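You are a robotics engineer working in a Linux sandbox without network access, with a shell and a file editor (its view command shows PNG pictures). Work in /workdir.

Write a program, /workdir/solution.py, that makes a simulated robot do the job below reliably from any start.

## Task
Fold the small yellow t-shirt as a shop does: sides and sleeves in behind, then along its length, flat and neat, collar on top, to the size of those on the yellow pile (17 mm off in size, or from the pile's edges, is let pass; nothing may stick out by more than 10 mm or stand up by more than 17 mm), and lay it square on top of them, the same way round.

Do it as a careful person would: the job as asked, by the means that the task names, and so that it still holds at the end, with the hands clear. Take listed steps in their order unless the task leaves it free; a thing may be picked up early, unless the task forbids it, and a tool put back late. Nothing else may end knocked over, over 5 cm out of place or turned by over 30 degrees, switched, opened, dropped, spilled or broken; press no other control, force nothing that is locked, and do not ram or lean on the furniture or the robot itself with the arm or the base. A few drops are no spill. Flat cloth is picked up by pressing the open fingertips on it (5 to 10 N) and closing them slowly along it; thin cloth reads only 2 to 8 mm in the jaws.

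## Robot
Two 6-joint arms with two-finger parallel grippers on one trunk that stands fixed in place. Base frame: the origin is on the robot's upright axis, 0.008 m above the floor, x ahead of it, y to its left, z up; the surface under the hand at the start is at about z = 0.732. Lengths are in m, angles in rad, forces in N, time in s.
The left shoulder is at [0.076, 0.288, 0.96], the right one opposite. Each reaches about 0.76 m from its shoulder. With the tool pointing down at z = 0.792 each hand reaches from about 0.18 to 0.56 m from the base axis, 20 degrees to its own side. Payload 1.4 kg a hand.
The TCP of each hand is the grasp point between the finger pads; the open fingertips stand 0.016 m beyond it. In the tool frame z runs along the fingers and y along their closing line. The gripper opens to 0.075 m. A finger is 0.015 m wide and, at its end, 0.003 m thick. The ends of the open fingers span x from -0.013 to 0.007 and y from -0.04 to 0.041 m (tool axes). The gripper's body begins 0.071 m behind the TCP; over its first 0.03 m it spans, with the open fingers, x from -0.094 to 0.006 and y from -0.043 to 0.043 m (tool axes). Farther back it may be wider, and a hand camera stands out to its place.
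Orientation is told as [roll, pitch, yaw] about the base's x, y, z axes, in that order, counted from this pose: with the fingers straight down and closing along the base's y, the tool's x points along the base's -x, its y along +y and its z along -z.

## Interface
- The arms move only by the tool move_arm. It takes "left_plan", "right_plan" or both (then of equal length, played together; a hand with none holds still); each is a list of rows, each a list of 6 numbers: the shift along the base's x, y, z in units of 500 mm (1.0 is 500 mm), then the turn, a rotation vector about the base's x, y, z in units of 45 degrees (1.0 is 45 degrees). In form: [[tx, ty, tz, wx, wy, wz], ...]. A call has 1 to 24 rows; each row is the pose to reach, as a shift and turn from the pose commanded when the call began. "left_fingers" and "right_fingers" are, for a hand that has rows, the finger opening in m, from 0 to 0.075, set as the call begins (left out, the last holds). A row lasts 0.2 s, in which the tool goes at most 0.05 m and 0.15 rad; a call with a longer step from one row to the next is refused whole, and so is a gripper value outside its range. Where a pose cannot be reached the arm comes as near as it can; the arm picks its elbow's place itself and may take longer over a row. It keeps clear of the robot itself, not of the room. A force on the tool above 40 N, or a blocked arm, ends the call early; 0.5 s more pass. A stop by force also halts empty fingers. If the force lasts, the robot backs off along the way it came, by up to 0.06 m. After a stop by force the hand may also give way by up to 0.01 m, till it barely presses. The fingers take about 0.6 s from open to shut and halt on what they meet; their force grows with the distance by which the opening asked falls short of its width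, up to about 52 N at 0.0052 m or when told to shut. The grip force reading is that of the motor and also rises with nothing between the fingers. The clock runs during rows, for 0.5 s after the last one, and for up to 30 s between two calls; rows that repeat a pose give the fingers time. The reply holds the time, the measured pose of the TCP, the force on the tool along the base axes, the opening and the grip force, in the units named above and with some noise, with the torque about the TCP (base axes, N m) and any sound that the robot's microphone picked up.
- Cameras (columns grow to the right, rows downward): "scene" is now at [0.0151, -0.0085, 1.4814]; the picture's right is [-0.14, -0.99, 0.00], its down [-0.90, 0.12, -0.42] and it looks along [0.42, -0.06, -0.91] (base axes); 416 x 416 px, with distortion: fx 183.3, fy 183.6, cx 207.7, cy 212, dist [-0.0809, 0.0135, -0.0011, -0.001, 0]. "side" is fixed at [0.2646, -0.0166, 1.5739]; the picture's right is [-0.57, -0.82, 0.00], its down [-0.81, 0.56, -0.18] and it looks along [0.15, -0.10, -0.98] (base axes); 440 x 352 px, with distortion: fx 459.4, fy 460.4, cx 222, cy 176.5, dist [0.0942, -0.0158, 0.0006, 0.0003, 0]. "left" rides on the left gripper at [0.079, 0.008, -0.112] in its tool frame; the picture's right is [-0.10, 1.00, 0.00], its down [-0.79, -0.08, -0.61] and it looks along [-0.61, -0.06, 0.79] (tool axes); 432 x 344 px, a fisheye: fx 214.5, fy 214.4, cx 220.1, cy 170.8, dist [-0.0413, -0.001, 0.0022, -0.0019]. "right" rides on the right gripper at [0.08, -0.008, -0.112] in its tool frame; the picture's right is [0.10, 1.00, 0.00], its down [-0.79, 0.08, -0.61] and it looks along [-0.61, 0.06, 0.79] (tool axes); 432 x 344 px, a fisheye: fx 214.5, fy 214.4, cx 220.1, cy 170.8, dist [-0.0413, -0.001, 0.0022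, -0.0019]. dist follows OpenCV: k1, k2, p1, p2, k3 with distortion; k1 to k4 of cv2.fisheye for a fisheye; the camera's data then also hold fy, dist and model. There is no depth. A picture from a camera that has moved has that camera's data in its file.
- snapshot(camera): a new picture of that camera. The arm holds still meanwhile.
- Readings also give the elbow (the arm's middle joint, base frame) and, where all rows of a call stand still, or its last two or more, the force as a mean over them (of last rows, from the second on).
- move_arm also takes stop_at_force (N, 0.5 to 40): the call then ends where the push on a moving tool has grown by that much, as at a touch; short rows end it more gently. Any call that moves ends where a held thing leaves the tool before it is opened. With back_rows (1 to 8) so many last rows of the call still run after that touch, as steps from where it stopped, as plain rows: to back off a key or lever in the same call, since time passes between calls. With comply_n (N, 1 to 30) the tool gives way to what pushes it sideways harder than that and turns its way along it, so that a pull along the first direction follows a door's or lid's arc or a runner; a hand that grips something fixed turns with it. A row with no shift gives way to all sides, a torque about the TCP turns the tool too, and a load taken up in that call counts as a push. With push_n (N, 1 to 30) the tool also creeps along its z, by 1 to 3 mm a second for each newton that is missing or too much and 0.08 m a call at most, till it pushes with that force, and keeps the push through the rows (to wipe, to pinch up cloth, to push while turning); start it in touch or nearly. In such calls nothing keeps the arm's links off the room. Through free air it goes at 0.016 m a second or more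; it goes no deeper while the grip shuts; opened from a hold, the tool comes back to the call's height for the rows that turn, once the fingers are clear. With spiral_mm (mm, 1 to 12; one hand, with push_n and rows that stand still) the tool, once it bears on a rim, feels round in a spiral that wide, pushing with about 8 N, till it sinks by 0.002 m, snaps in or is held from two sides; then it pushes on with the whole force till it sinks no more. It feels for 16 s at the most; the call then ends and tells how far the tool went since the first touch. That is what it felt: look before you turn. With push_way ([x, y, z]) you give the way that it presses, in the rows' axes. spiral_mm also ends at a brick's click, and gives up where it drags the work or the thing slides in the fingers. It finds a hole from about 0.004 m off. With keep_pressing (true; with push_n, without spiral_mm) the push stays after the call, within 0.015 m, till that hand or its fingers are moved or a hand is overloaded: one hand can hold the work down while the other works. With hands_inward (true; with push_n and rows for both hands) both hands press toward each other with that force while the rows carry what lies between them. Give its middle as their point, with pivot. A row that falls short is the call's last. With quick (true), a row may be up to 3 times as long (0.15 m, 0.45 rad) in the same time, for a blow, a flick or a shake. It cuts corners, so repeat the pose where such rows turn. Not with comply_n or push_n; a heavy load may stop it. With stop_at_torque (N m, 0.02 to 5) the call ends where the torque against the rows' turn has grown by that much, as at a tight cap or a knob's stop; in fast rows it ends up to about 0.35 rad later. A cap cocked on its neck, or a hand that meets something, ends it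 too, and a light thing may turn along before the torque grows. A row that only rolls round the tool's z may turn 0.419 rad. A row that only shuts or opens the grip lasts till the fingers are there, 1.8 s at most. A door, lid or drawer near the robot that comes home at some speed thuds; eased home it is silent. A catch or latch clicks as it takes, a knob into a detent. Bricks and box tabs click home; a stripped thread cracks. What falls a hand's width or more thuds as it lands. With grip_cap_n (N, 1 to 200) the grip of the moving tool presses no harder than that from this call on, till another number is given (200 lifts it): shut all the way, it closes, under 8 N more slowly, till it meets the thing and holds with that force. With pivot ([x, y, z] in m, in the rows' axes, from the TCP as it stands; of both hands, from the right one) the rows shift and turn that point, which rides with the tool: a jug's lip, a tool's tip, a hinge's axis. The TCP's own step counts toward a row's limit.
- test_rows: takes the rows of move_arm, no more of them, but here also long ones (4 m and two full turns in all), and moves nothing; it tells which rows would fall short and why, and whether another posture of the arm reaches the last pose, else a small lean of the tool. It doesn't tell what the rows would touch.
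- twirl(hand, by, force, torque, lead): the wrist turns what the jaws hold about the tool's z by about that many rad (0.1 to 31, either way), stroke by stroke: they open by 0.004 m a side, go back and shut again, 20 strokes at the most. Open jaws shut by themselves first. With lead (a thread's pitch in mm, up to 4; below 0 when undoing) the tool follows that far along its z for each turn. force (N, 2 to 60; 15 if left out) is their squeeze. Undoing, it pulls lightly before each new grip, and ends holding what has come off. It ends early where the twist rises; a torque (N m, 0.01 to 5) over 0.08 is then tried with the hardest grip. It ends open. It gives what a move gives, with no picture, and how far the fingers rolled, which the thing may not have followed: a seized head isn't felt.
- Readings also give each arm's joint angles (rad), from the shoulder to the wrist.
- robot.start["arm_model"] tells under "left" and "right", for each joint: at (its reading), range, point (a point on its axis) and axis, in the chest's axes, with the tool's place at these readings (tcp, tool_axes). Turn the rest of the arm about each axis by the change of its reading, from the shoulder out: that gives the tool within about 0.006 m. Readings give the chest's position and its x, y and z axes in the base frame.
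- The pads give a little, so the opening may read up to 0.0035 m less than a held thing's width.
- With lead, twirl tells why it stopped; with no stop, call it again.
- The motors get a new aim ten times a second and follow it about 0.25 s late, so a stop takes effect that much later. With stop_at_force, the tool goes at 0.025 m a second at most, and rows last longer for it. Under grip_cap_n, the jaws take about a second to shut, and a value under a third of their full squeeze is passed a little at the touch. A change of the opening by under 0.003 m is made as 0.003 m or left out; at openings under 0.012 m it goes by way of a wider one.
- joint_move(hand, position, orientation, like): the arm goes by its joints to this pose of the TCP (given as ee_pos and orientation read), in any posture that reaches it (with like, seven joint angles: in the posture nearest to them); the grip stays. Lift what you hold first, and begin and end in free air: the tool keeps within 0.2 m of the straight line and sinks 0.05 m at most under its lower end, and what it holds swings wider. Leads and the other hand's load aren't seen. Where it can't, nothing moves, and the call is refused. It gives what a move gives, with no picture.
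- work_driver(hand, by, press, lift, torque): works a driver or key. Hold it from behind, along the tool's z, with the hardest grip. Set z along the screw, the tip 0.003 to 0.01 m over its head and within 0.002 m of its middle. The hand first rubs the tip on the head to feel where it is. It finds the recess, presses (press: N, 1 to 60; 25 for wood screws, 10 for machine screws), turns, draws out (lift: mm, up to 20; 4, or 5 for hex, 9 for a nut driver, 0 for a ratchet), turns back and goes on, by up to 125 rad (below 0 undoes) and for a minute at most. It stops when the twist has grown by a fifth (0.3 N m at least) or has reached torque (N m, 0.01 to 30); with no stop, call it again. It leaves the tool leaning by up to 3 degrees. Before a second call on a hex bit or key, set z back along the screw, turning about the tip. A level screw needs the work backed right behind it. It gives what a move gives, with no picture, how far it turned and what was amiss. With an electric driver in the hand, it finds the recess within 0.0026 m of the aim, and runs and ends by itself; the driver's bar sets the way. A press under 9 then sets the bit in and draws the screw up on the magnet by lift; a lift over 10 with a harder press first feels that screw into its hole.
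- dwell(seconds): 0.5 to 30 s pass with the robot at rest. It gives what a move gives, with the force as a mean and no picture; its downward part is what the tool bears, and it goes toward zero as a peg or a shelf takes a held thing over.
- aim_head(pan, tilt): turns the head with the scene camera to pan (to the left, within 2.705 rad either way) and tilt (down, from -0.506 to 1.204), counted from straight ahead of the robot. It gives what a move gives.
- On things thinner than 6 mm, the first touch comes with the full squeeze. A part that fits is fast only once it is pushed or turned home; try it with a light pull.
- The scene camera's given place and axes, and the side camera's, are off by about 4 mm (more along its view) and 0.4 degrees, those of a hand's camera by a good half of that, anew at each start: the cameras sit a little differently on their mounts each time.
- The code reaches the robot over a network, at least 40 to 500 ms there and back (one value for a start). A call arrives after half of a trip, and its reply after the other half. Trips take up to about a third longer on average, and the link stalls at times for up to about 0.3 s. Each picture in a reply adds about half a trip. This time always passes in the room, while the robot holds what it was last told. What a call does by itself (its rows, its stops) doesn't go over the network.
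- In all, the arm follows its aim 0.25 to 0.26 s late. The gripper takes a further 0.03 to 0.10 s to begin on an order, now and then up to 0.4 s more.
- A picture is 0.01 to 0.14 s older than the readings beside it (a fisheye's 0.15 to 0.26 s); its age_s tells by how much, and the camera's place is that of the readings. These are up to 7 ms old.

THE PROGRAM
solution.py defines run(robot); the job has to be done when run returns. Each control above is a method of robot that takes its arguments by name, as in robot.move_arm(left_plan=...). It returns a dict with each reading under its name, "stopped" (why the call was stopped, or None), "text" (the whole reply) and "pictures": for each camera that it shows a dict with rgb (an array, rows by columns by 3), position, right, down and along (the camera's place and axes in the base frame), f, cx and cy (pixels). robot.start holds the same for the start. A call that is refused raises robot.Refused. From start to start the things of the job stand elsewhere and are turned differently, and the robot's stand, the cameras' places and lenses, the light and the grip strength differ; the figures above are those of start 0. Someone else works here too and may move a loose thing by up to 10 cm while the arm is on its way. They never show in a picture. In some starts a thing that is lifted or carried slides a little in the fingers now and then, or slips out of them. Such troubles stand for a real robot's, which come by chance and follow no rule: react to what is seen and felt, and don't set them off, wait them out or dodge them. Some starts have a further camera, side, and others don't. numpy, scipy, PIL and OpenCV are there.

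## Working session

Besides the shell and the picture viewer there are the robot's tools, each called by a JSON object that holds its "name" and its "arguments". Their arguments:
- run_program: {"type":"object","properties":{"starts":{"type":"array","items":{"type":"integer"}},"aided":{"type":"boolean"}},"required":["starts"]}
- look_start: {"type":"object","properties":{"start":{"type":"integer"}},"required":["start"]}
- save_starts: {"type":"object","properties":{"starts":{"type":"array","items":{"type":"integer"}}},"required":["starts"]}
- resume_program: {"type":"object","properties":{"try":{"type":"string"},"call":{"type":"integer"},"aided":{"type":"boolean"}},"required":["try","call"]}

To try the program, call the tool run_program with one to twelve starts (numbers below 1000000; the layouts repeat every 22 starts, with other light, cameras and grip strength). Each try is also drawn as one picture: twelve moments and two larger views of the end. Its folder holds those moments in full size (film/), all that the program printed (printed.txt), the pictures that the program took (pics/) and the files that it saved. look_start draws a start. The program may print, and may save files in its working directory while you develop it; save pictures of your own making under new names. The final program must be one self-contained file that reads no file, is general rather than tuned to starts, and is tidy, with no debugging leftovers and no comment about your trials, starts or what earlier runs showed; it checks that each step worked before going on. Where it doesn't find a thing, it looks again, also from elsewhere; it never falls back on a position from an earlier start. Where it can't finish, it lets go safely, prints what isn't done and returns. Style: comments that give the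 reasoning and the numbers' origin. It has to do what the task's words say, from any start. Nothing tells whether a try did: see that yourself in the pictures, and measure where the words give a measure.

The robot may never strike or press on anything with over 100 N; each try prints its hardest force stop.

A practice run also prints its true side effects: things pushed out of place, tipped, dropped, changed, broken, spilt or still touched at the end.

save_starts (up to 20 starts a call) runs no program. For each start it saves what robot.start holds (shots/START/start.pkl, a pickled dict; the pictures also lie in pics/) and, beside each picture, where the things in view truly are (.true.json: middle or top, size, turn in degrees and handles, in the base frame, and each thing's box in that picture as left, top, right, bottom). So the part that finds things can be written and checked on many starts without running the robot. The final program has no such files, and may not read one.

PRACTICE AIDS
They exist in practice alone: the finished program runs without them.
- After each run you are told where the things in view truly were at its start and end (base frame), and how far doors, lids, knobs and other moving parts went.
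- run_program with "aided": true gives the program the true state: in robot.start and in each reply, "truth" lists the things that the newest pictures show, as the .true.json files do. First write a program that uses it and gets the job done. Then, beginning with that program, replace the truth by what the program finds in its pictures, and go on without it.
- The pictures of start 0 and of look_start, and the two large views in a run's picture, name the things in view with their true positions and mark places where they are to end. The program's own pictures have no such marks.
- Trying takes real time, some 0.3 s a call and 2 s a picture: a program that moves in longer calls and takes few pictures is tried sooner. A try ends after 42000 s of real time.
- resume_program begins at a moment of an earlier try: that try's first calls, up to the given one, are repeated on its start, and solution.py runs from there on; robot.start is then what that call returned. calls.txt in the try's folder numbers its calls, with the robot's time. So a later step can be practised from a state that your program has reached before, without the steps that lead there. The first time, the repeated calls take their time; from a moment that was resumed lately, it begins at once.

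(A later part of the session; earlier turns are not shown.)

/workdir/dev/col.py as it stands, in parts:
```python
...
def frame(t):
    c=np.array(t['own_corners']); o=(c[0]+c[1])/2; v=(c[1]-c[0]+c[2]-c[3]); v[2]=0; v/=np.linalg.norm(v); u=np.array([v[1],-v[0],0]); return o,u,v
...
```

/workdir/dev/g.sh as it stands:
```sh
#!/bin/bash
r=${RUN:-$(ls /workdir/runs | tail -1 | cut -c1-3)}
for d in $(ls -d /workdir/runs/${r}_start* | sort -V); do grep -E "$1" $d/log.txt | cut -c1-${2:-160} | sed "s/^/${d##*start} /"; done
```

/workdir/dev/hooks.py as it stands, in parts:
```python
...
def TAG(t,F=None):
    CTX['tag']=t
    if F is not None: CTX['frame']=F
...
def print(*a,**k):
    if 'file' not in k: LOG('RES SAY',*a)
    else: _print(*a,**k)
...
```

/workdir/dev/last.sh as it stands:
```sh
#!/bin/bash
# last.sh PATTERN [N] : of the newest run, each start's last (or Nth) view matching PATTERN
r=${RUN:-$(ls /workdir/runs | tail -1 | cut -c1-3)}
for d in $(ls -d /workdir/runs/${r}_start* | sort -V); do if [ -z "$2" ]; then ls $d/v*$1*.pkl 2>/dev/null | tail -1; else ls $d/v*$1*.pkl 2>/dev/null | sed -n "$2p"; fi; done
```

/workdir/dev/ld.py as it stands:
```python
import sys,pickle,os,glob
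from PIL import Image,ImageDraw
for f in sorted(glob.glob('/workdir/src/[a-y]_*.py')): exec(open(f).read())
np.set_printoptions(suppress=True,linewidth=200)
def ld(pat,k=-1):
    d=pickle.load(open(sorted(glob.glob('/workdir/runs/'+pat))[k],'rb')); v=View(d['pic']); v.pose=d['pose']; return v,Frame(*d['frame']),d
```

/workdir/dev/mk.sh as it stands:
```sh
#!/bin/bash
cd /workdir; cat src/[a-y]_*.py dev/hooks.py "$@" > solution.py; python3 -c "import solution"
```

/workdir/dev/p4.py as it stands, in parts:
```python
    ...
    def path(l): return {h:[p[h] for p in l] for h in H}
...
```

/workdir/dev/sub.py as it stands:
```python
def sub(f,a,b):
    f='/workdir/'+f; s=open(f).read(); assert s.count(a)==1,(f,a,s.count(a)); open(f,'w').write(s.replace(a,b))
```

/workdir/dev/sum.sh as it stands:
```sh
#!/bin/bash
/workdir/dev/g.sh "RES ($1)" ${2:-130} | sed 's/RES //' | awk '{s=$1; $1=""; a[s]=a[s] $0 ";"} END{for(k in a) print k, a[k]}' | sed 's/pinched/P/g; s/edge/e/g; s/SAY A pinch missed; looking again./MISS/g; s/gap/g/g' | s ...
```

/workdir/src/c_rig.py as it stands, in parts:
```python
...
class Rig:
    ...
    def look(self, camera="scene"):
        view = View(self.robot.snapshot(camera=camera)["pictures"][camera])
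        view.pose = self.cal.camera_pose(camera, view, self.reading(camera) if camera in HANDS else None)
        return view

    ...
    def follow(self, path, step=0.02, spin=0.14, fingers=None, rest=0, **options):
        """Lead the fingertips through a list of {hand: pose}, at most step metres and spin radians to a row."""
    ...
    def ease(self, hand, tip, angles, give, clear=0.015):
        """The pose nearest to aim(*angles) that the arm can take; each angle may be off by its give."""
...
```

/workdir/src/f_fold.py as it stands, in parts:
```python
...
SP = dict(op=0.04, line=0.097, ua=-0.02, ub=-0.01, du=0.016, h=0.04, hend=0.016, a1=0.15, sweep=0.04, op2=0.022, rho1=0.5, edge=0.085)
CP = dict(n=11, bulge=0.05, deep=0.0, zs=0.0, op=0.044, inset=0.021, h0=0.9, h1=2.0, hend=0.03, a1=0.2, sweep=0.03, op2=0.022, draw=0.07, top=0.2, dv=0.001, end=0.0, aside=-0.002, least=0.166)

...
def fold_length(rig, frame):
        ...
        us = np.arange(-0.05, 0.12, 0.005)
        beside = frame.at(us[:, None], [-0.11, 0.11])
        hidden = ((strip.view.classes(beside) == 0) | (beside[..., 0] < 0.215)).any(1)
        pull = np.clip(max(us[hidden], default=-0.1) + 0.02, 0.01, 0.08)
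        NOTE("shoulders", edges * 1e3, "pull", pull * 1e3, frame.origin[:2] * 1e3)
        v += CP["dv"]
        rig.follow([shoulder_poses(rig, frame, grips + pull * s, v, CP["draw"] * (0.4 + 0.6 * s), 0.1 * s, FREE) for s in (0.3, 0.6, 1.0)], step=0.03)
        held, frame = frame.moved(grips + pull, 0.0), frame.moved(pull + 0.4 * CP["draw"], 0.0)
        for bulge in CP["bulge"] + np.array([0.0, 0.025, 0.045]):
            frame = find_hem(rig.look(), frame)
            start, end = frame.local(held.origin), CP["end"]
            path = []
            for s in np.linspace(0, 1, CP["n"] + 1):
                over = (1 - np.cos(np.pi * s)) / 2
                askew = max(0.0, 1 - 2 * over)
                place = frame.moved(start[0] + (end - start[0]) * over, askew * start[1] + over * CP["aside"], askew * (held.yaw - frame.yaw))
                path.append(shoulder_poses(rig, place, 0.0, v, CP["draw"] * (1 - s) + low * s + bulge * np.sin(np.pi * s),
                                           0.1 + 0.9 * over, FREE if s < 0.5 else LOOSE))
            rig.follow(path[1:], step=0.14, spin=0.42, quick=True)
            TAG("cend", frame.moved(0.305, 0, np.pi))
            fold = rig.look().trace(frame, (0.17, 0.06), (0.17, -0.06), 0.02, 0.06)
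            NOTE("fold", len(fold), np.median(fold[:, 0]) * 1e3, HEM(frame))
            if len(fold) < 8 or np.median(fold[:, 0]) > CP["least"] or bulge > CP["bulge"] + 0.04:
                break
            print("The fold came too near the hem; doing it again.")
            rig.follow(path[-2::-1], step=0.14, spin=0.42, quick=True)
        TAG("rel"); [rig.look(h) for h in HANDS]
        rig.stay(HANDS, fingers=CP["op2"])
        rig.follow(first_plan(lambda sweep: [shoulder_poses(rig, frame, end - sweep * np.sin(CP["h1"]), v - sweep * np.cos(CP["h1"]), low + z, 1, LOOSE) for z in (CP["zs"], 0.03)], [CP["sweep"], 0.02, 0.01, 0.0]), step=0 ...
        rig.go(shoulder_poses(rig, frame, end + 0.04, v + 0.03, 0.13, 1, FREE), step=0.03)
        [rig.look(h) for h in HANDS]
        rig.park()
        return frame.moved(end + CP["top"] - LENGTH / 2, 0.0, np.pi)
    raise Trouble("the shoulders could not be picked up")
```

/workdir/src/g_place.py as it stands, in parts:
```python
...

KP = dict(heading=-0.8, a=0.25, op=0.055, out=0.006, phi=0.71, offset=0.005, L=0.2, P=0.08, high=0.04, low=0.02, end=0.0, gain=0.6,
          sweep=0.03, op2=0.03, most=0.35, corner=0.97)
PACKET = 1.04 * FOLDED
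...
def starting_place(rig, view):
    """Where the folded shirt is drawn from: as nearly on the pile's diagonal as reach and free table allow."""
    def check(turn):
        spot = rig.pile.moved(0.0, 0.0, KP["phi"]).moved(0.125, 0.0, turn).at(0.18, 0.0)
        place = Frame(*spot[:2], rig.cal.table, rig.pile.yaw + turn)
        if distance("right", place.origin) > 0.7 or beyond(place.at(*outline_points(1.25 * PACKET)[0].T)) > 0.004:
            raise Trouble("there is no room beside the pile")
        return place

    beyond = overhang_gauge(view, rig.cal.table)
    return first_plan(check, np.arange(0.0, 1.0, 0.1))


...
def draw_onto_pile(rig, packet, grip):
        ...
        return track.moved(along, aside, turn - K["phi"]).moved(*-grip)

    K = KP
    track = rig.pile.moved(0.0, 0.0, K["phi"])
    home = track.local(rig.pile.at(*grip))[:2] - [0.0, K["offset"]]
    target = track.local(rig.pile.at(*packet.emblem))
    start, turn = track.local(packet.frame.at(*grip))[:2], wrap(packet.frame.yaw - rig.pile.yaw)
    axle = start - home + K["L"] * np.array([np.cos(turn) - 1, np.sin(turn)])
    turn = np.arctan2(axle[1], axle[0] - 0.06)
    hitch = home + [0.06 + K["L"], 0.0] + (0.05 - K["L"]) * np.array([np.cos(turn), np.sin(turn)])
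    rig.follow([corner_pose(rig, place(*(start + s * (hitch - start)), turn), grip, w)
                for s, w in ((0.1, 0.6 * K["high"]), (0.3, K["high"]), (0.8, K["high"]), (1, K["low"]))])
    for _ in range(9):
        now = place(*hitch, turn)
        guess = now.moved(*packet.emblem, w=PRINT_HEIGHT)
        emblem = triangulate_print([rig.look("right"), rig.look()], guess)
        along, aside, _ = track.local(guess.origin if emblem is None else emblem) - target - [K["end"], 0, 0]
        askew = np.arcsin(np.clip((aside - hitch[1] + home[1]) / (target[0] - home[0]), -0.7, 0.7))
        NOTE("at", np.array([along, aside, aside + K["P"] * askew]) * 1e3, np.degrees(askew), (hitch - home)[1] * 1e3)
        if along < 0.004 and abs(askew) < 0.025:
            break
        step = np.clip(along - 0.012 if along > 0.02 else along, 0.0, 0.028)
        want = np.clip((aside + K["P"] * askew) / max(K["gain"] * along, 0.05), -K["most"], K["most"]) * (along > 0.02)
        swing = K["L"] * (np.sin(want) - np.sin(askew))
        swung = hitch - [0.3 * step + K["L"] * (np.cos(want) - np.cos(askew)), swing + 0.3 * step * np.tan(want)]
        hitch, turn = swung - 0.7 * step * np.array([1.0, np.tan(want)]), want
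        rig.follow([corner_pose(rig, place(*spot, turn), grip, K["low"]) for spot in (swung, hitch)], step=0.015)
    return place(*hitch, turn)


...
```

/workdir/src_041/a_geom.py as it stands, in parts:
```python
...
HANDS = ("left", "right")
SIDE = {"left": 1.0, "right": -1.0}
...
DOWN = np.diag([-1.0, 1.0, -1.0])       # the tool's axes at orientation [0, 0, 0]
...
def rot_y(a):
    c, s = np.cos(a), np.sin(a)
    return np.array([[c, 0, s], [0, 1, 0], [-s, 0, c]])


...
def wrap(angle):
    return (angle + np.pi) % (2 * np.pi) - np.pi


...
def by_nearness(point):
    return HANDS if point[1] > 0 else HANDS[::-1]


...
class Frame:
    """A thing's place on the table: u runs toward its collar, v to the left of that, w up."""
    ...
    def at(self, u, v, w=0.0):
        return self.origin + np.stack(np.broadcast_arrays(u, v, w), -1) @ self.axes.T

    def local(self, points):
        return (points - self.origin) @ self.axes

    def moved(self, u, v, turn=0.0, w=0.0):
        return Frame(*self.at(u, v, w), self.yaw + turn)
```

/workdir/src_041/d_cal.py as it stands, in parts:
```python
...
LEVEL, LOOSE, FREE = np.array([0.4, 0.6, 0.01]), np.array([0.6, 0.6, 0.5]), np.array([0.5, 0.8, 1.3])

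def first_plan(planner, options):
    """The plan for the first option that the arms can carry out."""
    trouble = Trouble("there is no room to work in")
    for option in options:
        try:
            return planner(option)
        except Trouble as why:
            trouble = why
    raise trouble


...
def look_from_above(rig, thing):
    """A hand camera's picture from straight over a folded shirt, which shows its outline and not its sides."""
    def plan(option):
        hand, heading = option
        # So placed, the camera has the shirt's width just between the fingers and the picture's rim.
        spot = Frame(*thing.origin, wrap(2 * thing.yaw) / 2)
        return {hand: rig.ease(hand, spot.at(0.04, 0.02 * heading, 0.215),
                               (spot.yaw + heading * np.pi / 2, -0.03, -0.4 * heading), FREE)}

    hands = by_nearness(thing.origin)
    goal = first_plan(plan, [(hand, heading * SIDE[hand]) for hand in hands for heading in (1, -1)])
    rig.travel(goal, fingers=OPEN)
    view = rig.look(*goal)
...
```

```bash
cd /workdir; dev/sum.sh 'FAIL|SAY|fold|packet|end' 200 | cut -c1-400; python3 dev/land.py; dev/sum.sh 'at ' | sed 's/at //g' | cut -c1-330; grep -c rehearsal runs/042_start*/log.txt | sed 's/.*start//; s/.log.txt//' | tr '\n' ' '; W=156 python3 dev/top.py $(dev/last.sh t_packet) / $(dev/last.sh t_laid)
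```

```text
0  fold 21 178 [-17 -13]; packet 218 [183 191] [-1 2] 0.8 emblem [-10 -3] -2.0; end [-1 -14]; packet 219 [181 192] [9 -8] -1.0 emblem [-11 -6] -0.8;
1  fold 26 177 [-13 -6]; FAIL Trouble("the folded shirt's ends can't be made out") | run:1354 main:1358 lay_on_pile:1263 measure_packet:1156;
4  fold 26 175 [-5 3]; packet 232 [185 184] [3 1] 2.2 emblem [-4 -1] -7.8; end [2 -1]; packet 230 [186 189] [-3 -2] 3.5 emblem [2 2] -4.4;
6  fold 26 184 [-17 0]; FAIL Trouble("the folded shirt's ends can't be made out") | run:1354 main:1358 lay_on_pile:1263 measure_packet:1156;
7  fold 26 180 [-16 -3]; SAY The fold came too near the hem; doing it again.; fold 26 183 [-5 6]; SAY The fold came too near the hem; doing it again.; fold 26 184 [-3 6]; packet 221 [193 189] [2 1] 4.2 emblem [-6 -4] -7.4; end [3 -5]; packet 218 [194 200] [3 2] 1.2 emblem [-2 -7] -4.8;
9  fold 26 166 [-11 -1]; SAY The fold came too near the hem; doing it again.; fold 26 168 [-1 2]; packet 236 [190 194] [11 -2] 4.0 emblem [5 2] -1.8; end [2 -2]; packet 230 [190 194] [3 4] 2.3 emblem [5 -1] -1.2;
10  fold 22 172 [-2 -13]; packet 220 [174 200] [3 2] 0.8 emblem [-6 2] -2.3; end [0 -7]; packet 223 [175 193] [5 -1] 3.6 emblem [-6 -2] -4.2;
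11  fold 26 183 [-4 -1]; packet 214 [185 184] [0 3] 2.0 emblem [-11 1] -6.3; end [2 -3]; packet 214 [186 191] [5 3] 3.5 emblem [-12 -2] -3.9;
12  fold 25 184 [-8 -7]; packet 220 [186 198] [2 -3] 0.6 emblem [-9 7] -3.4; end [0 -3]; packet 213 [187 193] [5 4] 1.8 emblem [-12 2] -1.1;
13  fold 26 178 [-11 3]; packet 224 [175 209] [20 14] 0.8 emblem [-9 1] -4.2; end [6 1]; packet 220 [177 201] [6 8] -0.7 emblem [-11 -1] 0.8;
15  fold 25 166 [-16 -5]; SAY The fold came too near the hem; doing it again.; fold 25 175 [-2 6]; packet 232 [189 203] [6 -2] 3.3 emblem [0 0] -2.5; end [0 1]; packet 222 [197 198] [-9 -4] 4.0 emblem [9 5] -4.6;
20  fold 26 181 [-9 -3]; packet 214 [177 193] [3 6] 1.1 emblem [-8 1] -7.9; end [2 5]; packet 210 [180 190] [2 9] 0.7 emblem [-10 -1] -4.6;
   0 fold u  -91  -91 (-0.0°) L  85  89 R  -85  -94 neck 109 -11 hem  96  96 top 35 gap 5.7 pile [ 0 -1] 0
1 -
   4 fold u  -88  -81 ( 2.4°) L 116 109 R  -62  -67 neck 127  20 hem  90  77 top 29 gap 6.3 pile [-19 -20] 3
6 -
   7 fold u  -94  -96 (-0.4°) L  95  94 R  -84  -83 neck 111   0 hem  81  71 top 36 gap 5.8 pile [0 0] 0
   9 fold u -116 -101 ( 4.5°) L  98 103 R  -83  -86 neck 120   8 hem  52  44 top 33 gap 5.3 pile [-1  0] 0
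  10 fold u -108  -98 ( 3.6°) L  82 101 R  -79  -84 neck 109  -2 hem  64  80 top 34 gap 6.7 pile [0 0] 0
  11 fold u -102  -96 ( 1.7°) L 100 103 R  -79  -77 neck 109  14 hem  88  84 top 31 gap 5.8 pile [-2 -5] 2
  12 fold u -106  -94 ( 4.0°) L  98 103 R  -85  -81 neck 106  12 hem  85  88 top 31 gap 6.1 pile [0 0] 0
  13 fold u -100 -107 (-2.2°) L 103 109 R  -67  -84 neck 109  10 hem  83  59 top 31 gap 6.0 pile [0 0] 0
  15 fold u  -81  -91 (-3.3°) L 124 117 R  -44  -61 neck 126  27 hem  89  72 top 30 gap 5.8 pile [-21 -26] 4
  20 fold u -104  -98 ( 2.1°) L  99 105 R  -73  -79 neck 101   9 hem  81  79 top 33 gap 7.0 pile [0 0] 0
0  [85 -14 -22] -5.7 -3.2; [59 23 -1] -17.4 56; [27 -7 -12] -3.5 -0.5; [14 13 -6] -13.5 38; [-4 -11 -13] -1.3 -8.4;
4  [96 -1 -3] -1.0 0.9; [69 3 -1] -2.5 7.8; [40 3 2] -0.4 3.6; [10 -3 1] 2.4 -7.5; [0 0 0] -0.3 0.9;
7  [93 -16 -22] -4.2 -8.1; [72 20 -5] -18.3 56; [39 9 2] -4.7 17.9; [10 -5 -3] 1.2 -7.3; [0 -4 -4] -0.3 -3.0;
9  [91 -9 -14] -3.7 -0.3; [62 12 -8] -14.3 44; [33 12 -1] -8.8 32; [13 2 1] -0.8 3.6; [0 -1 -2] -0.8 0.8;
10  [91 -2 -1] 0.6 -2.7; [62 -3 -7] -2.9 2.5; [34 10 -2] -8.0 25.2; [10 0 -4] -2.3 4.1; [-1 -6 -7] -0.8 -4.1;
11  [98 -11 -13] -1.6 -8.1; [72 13 -6] -13.3 38; [41 8 1] -5.2 17.7; [12 -2 -1] 0.6 -2.8; [0 -2 -2] -0.4 -0.7;
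12  [91 -10 -8] 1.5 -13.2; [66 8 -5] -8.9 25.8; [37 6 -2] -5.2 16.2; [10 2 -1] -1.7 5.0; [0 -1 -2] -0.2 -1.0;
13  [95 -49 -19] 21.7 -90; [81 31 11] -14.1 58; [61 -19 -3] 11.1 -40; [32 8 4] -3.0 14.0; [10 -4 4] 5.6 -14.6; [3 3 1] -1.2 5.0;
15  [95 0 -1] -0.7 1.7; [66 2 2] -0.2 2.6; [37 -2 1] 2.0 -6.7; [10 -1 -1] 0.4 -2.1; [-1 -1 -1] -0.0 -0.7;
20  [97 5 13] 5.7 -5.4; [67 -11 8] 13.8 -37; [38 -7 6] 9.3 -25.1; [11 -4 7] 7.6 -17.9; [0 8 8] -0.1 8.4;
0:0 1:0 10:0 11:0 12:0 13:0 15:0 20:0 4:0 6:0 7:0 9:0 
```

View /tmp/a.png

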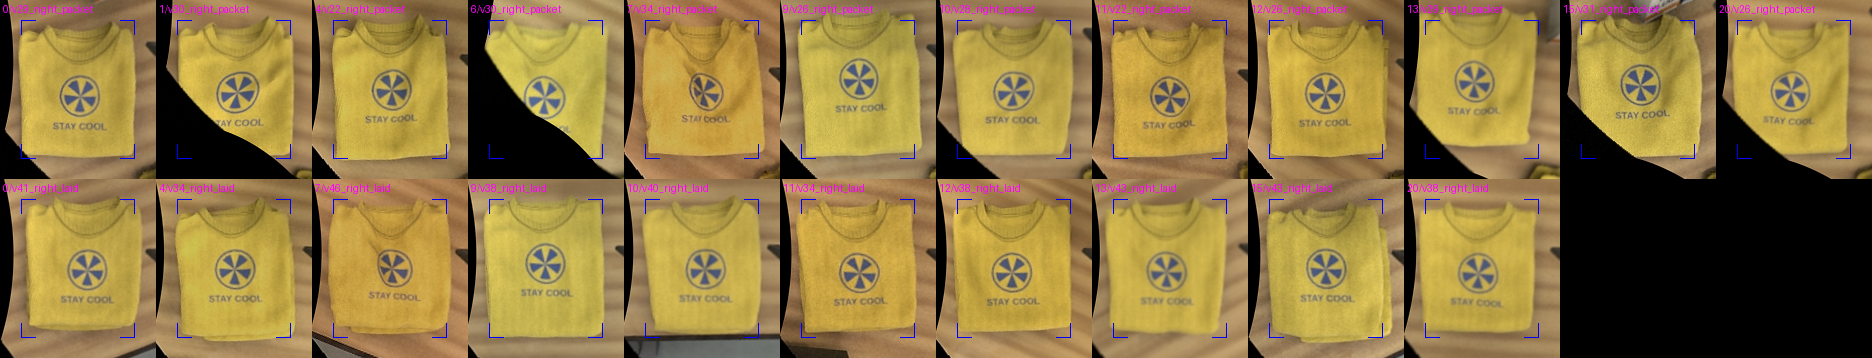

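```bash
cd /workdir && cat > dev/pm.py <<'E'
"""how far the pile's top shirt has moved at each look of the drag"""
exec(open('/workdir/dev/ld.py').read())
r=os.environ.get('RUN') or sorted(os.listdir('/workdir/runs'))[-1][:3]
for d in sorted(glob.glob(f'/workdir/runs/{r}_start*'),key=lambda s:int(s.split('start')[1])):
    out=[]; p0=None
    for f in sorted(glob.glob(d+'/v*e_pile.pkl')+glob.glob(d+'/v*e_packet.pkl')+glob.glob(d+'/v*t_drag.pkl')+glob.glob(d+'/v*e_laid.pkl')):
        p=sorted([t for t in pickle.load(open(f,'rb'))['truth'] or [] if t['name'].startswith('folded')],key=lambda t:-t['centre'][2])
        if len(p)<2: out.append('-'); continue
        c=np.array(p[0]['centre']); p0=c if p0 is None else p0
        if 'pile' not in f: out.append('%.0f'%(np.linalg.norm(c-p0)*1e3))
    print(d.split('start')[1]+':',*out,end=' | ')
print()
E
python3 dev/pm.py; python3 - <<'E'
import glob,pickle,cv2,numpy as np
from PIL import Image
rows=[]
for grp in ([0,7,12],[1,9,13],[4,10,15],[6,11,20]):
    row=[]
    for s in grp:
        for f in sorted(glob.glob(f'runs/042_start{s}/v*_rel.pkl'))[2:]:
            a=pickle.load(open(f,'rb'))['pic']['rgb'][::-1,::-1][110:,50:-50]; a=cv2.resize(a,(260,184),interpolation=cv2.INTER_AREA); cv2.putText(a,f.split('start')[1][:-8],(3,10),0,0.4,(255,0,255)); row.append(a)
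    rows.append(np.hstack(row))
Image.fromarray(np.vstack(rows)).save('/tmp/a.png')
E
```

```text
0: 0 0 1 1 1 1 1 | 1: - - | 4: 0 9 16 28 28 28 28 | 6: - - | 7: - - 0 7 7 10 10 10 - | 9: 0 0 0 1 1 1 1 | 10: - - 0 11 11 11 11 11 - | 11: 0 1 1 5 5 5 5 | 12: 0 0 0 0 0 0 0 | 13: 0 0 0 0 0 0 0 0 | 15: 0 1 20 33 33 33 33 | 20: - - 0 0 0 0 0 0 - | 
```

View /tmp/a.png

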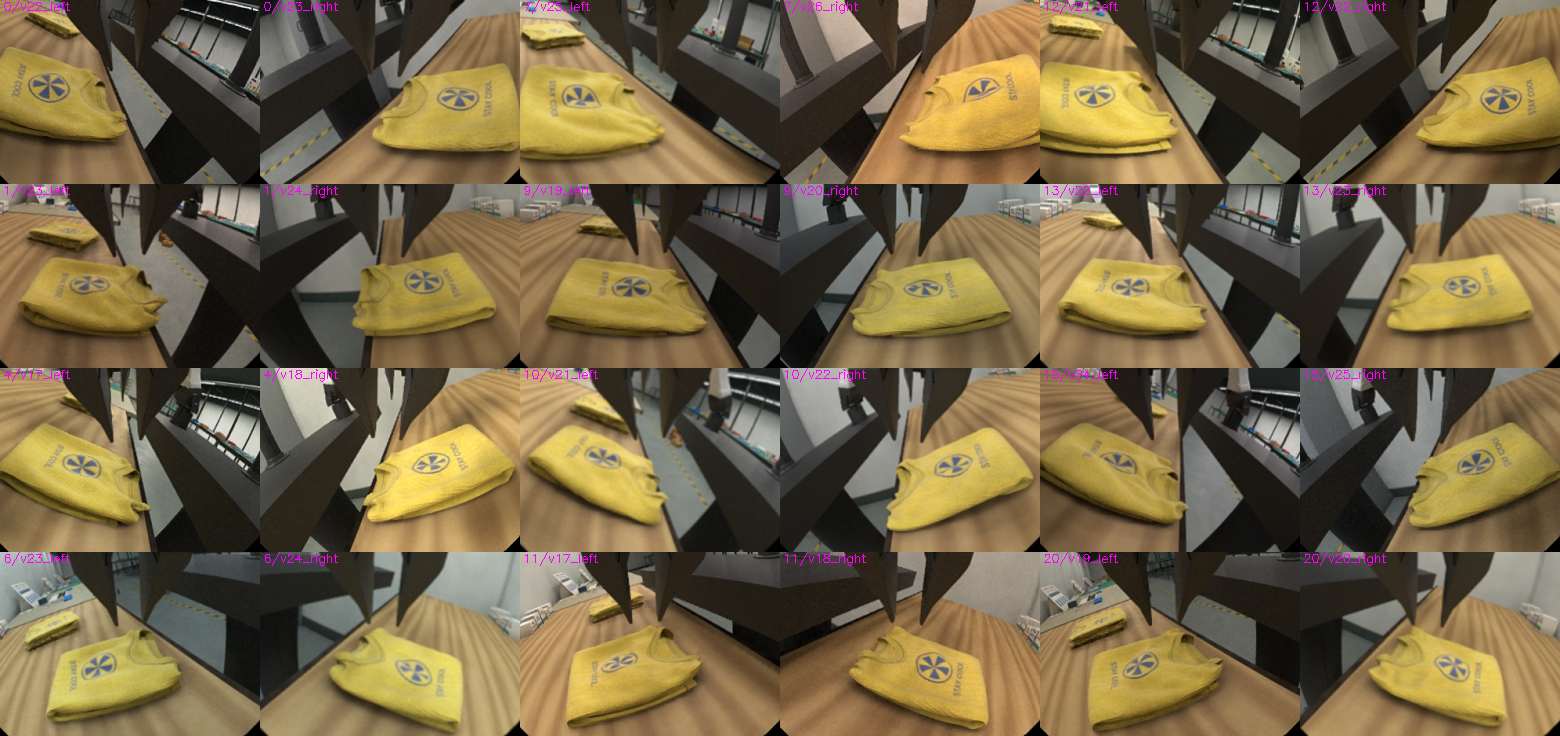

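```bash
cd /workdir && python3 dev/fan.py | awk '{printf "%s:%s..%s  ",$1,$7,$NF}'; echo; cat dev/feas2.py; python3 - <<'E'
exec(open('dev/sub.py').read())
sub('src/d_cal.py','''        hand, heading = option
        # So placed, the camera has the shirt's width just between the fingers and the picture's rim.
        spot = Frame(*thing.origin, wrap(2 * thing.yaw) / 2)
        return {hand: rig.ease(hand, spot.at(0.04, 0.02 * heading, 0.215),
                               (spot.yaw + heading * np.pi / 2, -0.03, -0.4 * heading), FREE)}

    hands = by_nearness(thing.origin)
    goal = first_plan(plan, [(hand, heading * SIDE[hand]) for hand in hands for heading in (1, -1)])
''','''        back, hand, heading = option
        # So placed, the camera has the shirt's width just between the fingers and the picture's rim.
        # That stays so if, for want of reach, the hand is swung back about the shirt's near end.
        end = Frame(*thing.origin, wrap(2 * thing.yaw) / 2).moved(-0.115, 0.0)
        tip = end.at(*rot_y(-back) @ [0.155, 0.02 * heading, 0.215])
        return {hand: rig.ease(hand, tip, (end.yaw + heading * np.pi / 2, -0.03, -(0.4 + back) * heading), STEADY)}

    goal = first_plan(plan, [(back, hand, heading * SIDE[hand]) for back in np.arange(0.0, 0.9, 0.15)
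                             for hand in by_nearness(thing.origin) for heading in (1, -1)])
''')
sub('src/d_cal.py','''

def first_plan''','''
STEADY = np.array([0.15, 0.06, 0.08])


def first_plan''')
f='src/g_place.py'
sub(f,'.moved(0.125, 0.0, turn).at(0.18, 0.0)','.moved(KP["P"], 0.0, turn).at(0.205, 0.0)')
sub(f,'np.arange(0.0, 1.0, 0.1))','np.append(np.arange(KP["turn"], 1.0, 0.1), 0.0))')
sub(f,'''    turn = np.arctan2(axle[1], axle[0] - 0.06)
    hitch = home + [0.06 + K["L"], 0.0] + (0.05 - K["L"]) * np.array([np.cos(turn), np.sin(turn)])
''','''    turn = np.arctan2(axle[1], axle[0])
    hitch = home + [K["L"], 0.0] + (0.115 - K["L"]) * np.array([np.cos(turn), np.sin(turn)])
''')
sub(f,'max(K["gain"] * along, 0.05)','max(along - 0.012, 0.04)')
sub(f,'phi=0.71, offset=0.005, L=0.2, P=0.08, high=0.04, low=0.02, end=0.0, gain=0.6,','phi=0.73, offset=0.003, L=0.21, P=0.1, high=0.04, low=0.02, end=-0.007, turn=0.25,')
sub(f,'most=0.35','most=0.45')
E
```

```text
0:3/15/h44..(+1°)-7/13/h39  1:-8/32/h51..(-9°)-9/31/h47  4:20/53/h38..(+2°)11/43/h32  6:16/15/h47..(-6°)14/15/h43  7:-0/40/h45..(-5°)-15/35/h39  9:-10/73/h36..(+2°)-18/72/h34  10:-7/38/h41..(+2°)-16/35/h34  11:0/26/h43..(+1°)-5/23/h34  12:29/23/h36..(-5°)22/18/h29  13:11/37/h40..(-36°)10/36/h33  15:8/53/h41..(+1°)-2/45/h32  20:9/23/h42..(-1°)-7/21/h35  
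exec(open('/workdir/dev/ld.py').read())
sys.path.insert(0,'/workdir/dev'); import lay,time
def NOTE(*a): pass
Rig.rehearse=lambda s,p:None
ims=[]
for s in range(22):
    F,P=lay.layout(s); rig=Rig.__new__(Rig); rig.cal=Calibration(); rig.cal.table=F.origin[2]; rig.pile=Frame(*P.origin,P.yaw); frame=Frame(0.33,0.03,F.origin[2],np.pi+F.yaw)
    if glob.glob(f'/workdir/runs/034_start{s}/v*turn*'):
        view,frame,_=ld(f'034_start{s}/v*turn*',0); frame=frame.moved(0.22,0); og=overhang_gauge
        d=pickle.load(open(f'/workdir/state/cal_{s}.pkl','rb')); rig.cal.errors,rig.cal.table=d['errors'],d['table']
    else: view=None; og=overhang_gauge; overhang_gauge=lambda *a:(lambda p:0)
    out=[]
    try:
        goal=starting_place(rig,view); out.append('turn %.1f d %.2f gap %.0f'%(goal.yaw-P.yaw,distance('right',goal.origin),1e3*pile_distance(rig,goal,PACKET)))
        for k in range(5):
            st=plan_slide(rig,frame,goal); out.append(f"{list(st[0][1])[0][0]}{np.degrees(st[-1][0].yaw-frame.yaw):.0f}°/{np.linalg.norm(st[-1][0].origin-frame.origin):.2f}"); frame=st[-1][0]
            if np.linalg.norm(frame.origin-goal.origin)<0.03 and abs(wrap(frame.yaw-goal.yaw))<0.1: break
        grip=np.array([-0.092,-0.074])
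        for f,g,w,give in((goal,grip,0.09,LOOSE),(goal,grip,0.016,np.array([0.2,0.75,0.1])),(rig.pile,grip+0.008,0.02,LOOSE),(rig.pile,grip-0.013,0.02,LOOSE)):
            A=corner_pose(rig,f,g,w,give)['right'][1]; y,l,p=Rotation.from_matrix(A@DOWN).as_euler('ZXY'); out.append('(%.1f %.1f %.1f)'%(y-f.yaw,-p,l))
    except Trouble as e: out.append(str(e))
    overhang_gauge=og
    print(s,*out)
    if view:
        r=0.004; uv=view.project(Frame(0,0,F.origin[2],0).at(1.05-np.arange(220)[:,None]*r,0.2-np.arange(260)*r)).astype(np.float32)
        im=Image.fromarray(cv2.remap(view.lens['rgb'],uv[...,0],uv[...,1],1)); D=ImageDraw.Draw(im); D.polygon([((0.2-q[1])/r,(1.05-q[0])/r) for q in goal.at(*PACKET.T)],outline=(0,0,255)); D.text((3,3),str(s),fill=(255,0,255)); ims.append(np.array(im))
Image.fromarray(np.vstack([np.hstack(ims[:6]),np.hstack(ims[6:])])).save('/tmp/a.png')
```

```bash
cd /workdir; grep -n "STEADY" src/*.py | cut -c1-80; grep -n "^KP" -A1 src/g_place.py; python3 - <<'E'
exec(open('dev/sub.py').read())
f='dev/feas2.py'
sub(f,"        grip=np.array(","""        def trav(g,fingers=None):
            (h,(t,A)),=g.items(); y,l,p=Rotation.from_matrix(A@DOWN).as_euler('ZXY'); out.append('%s%.2f'%(h[0],l)); raise KeyError
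        rig.travel=trav
        for th in (goal,rig.pile):
            try: look_from_above(rig,th)
            except KeyError: pass
        grip=np.array(""")
sub(f,"((goal,grip,0.09,LOOSE),(goal,grip,0.016,np.array([0.2,0.75,0.1])),(rig.pile,grip+0.008,0.02,LOOSE),(rig.pile,grip-0.013,0.02,LOOSE))","((goal,grip,0.016,np.array([0.2,0.75,0.1])),(rig.pile,grip-0.013,0.02,LOOSE))")
E
python3 dev/feas2.py
```

```text
src/d_cal.py:17:STEADY = np.array([0.15, 0.06, 0.08])
src/d_cal.py:90:        return {hand: rig.ease(hand, tip, (end.yaw + heading * n
7:KP = dict(heading=-0.8, a=0.25, op=0.055, out=0.006, phi=0.73, offset=0.003, L=0.21, P=0.1, high=0.04, low=0.02, end=-0.007, turn=0.25,
8-          sweep=0.03, op2=0.03, most=0.45, corner=0.97)
0 turn 0.2 d 0.57 gap 44 r161°/0.32 r0°/0.18 r0.48 r0.40 (-0.8 -0.0 0.2) (-0.8 -0.0 0.3)
1 turn 0.5 d 0.69 gap 52 l-169°/0.20 r0°/0.19 r0.76 r0.40 (-0.8 0.3 0.3) (-0.8 -0.0 0.3)
2 turn 0.2 d 0.58 gap 44 r-171°/0.26 r0°/0.17 r0.55 r0.40 (-0.8 -0.0 0.3) (-0.8 -0.0 0.2)
3 turn 0.2 d 0.48 gap 44 r-156°/0.28 r0.40 r0.40 (-0.8 -0.0 0.3) (-0.8 -0.0 0.2)
4 turn 0.2 d 0.49 gap 44 r-162°/0.35 r0.40 r0.40 (-0.8 -0.0 0.3) (-0.8 -0.0 0.3)
5 turn 0.2 d 0.50 gap 44 r-147°/0.35 r0.42 r0.41 (-0.8 -0.0 0.2) (-0.8 -0.0 0.3)
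6 turn 0.3 d 0.69 gap 46 l-153°/0.19 r0°/0.21 r-0.78 r0.48 (-0.8 0.5 0.3) (-0.8 -0.0 0.3)
7 turn 0.2 d 0.48 gap 44 r-133°/0.12 r0.40 r0.40 (-0.8 0.0 0.3) (-0.8 -0.0 0.2)
8 turn 0.2 d 0.47 gap 44 r-156°/0.28 r0.40 r0.40 (-0.8 -0.0 0.2) (-0.8 -0.0 0.2)
9 turn 0.2 d 0.56 gap 44 r-170°/0.41 r0.47 r0.40 (-0.8 -0.0 0.2) (-0.8 -0.0 0.3)
10 turn 0.2 d 0.59 gap 44 l-166°/0.18 r0°/0.13 r0.55 r0.40 (-0.8 -0.0 0.3) (-0.8 -0.0 0.2)
11 turn 0.2 d 0.42 gap 44 r-161°/0.25 r0.40 r0.40 (-0.8 0.0 0.2) (-0.8 -0.0 0.2)
12 turn 0.2 d 0.48 gap 44 r-155°/0.34 r0.40 r0.40 (-0.8 -0.0 0.3) (-0.8 -0.0 0.2)
13 turn 0.4 d 0.63 gap 49 r178°/0.41 r0°/0.21 r0.62 r0.40 (-0.8 0.0 0.3) (-0.8 -0.0 0.3)
14 turn 0.2 d 0.64 gap 44 r-165°/0.19 r0°/0.25 r0.72 r-0.40 (-0.8 0.3 0.3) (-0.8 0.0 0.2)
15 turn 0.2 d 0.62 gap 44 r160°/0.41 r0°/0.21 r0.70 r0.40 (-0.8 0.1 0.3) (-0.8 -0.0 0.3)
16 turn 0.2 d 0.55 gap 44 r-159°/0.30 r0.42 r0.40 (-0.8 -0.0 0.3) (-0.8 -0.0 0.2)
17 turn 0.2 d 0.64 gap 44 r-160°/0.18 r0°/0.22 r0.70 r0.40 (-0.8 0.1 0.3) (-0.8 -0.0 0.2)
18 turn 0.2 d 0.49 gap 44 r-158°/0.25 r0.40 r0.40 (-0.8 0.0 0.2) (-0.8 -0.0 0.3)
19 turn 0.2 d 0.57 gap 44 r165°/0.35 r0°/0.19 r0.55 r0.40 (-0.8 -0.0 0.3) (-0.8 -0.0 0.2)
20 turn 0.2 d 0.64 gap 44 r-158°/0.17 r0°/0.20 r0.63 r0.40 (-0.8 0.1 0.3) (-0.8 0.0 0.3)
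21 turn 0.2 d 0.51 gap 44 r-156°/0.36 r0.40 r0.40 (-0.8 -0.0 0.2) (-0.8 -0.0 0.3)
```

View /tmp/a.png

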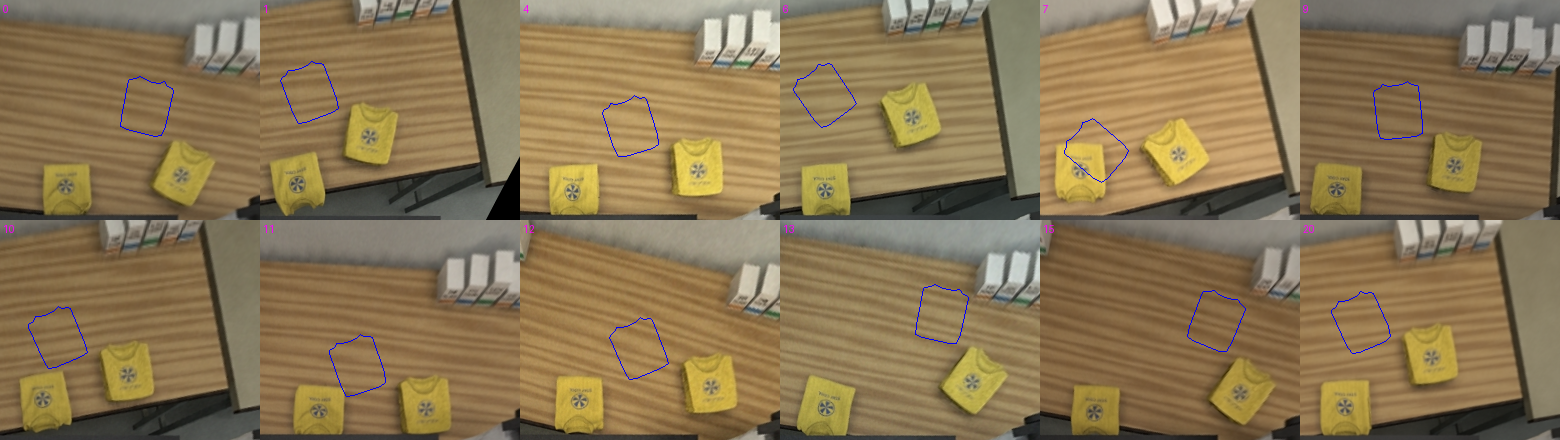

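```bash
cd /workdir && python3 - <<'E'
exec(open('dev/sub.py').read())
f='src/f_fold.py'
sub(f,'''        for bulge in CP["bulge"] + np.array([0.0, 0.025, 0.045]):
''','''        end, bulge = CP["end"], CP["bulge"]
        for last in (False, True):
''')
sub(f,'start, end = frame.local(held.origin), CP["end"]','start = frame.local(held.origin)')
sub(f,'or bulge > CP["bulge"] + 0.04:','or last:')
sub(f,'''            rig.follow(path[-2::-1]''','''            end += 2 * (0.175 - np.median(fold[:, 0]))
            rig.follow(path[-2::-1]''')
sub(f,'''        TAG("rel"); [rig.look(h) for h in HANDS]
''','''        TAG("rel")
''')
sub(f,'return frame.moved(end + CP["top"]','return frame.moved(CP["top"]')
sub(f,'top=0.2,','top=0.18,')
E
cat > dev/v.py <<'E'
VAR={}
for k,s in enumerate([1,2,3,4,5,6,14,15,16,17,18,21]):
    VAR[s]=dict(CP=[dict(a1=0.1,h1=2.0),dict(a1=-0.2,h1=2.0),dict(a1=-0.2,h1=1.8,dv=0.004)][k%3],KP=dict(turn=[0.3,0.17][k//2%2]))
E
dev/mk.sh dev/v.py
```

```text
(no output)
```

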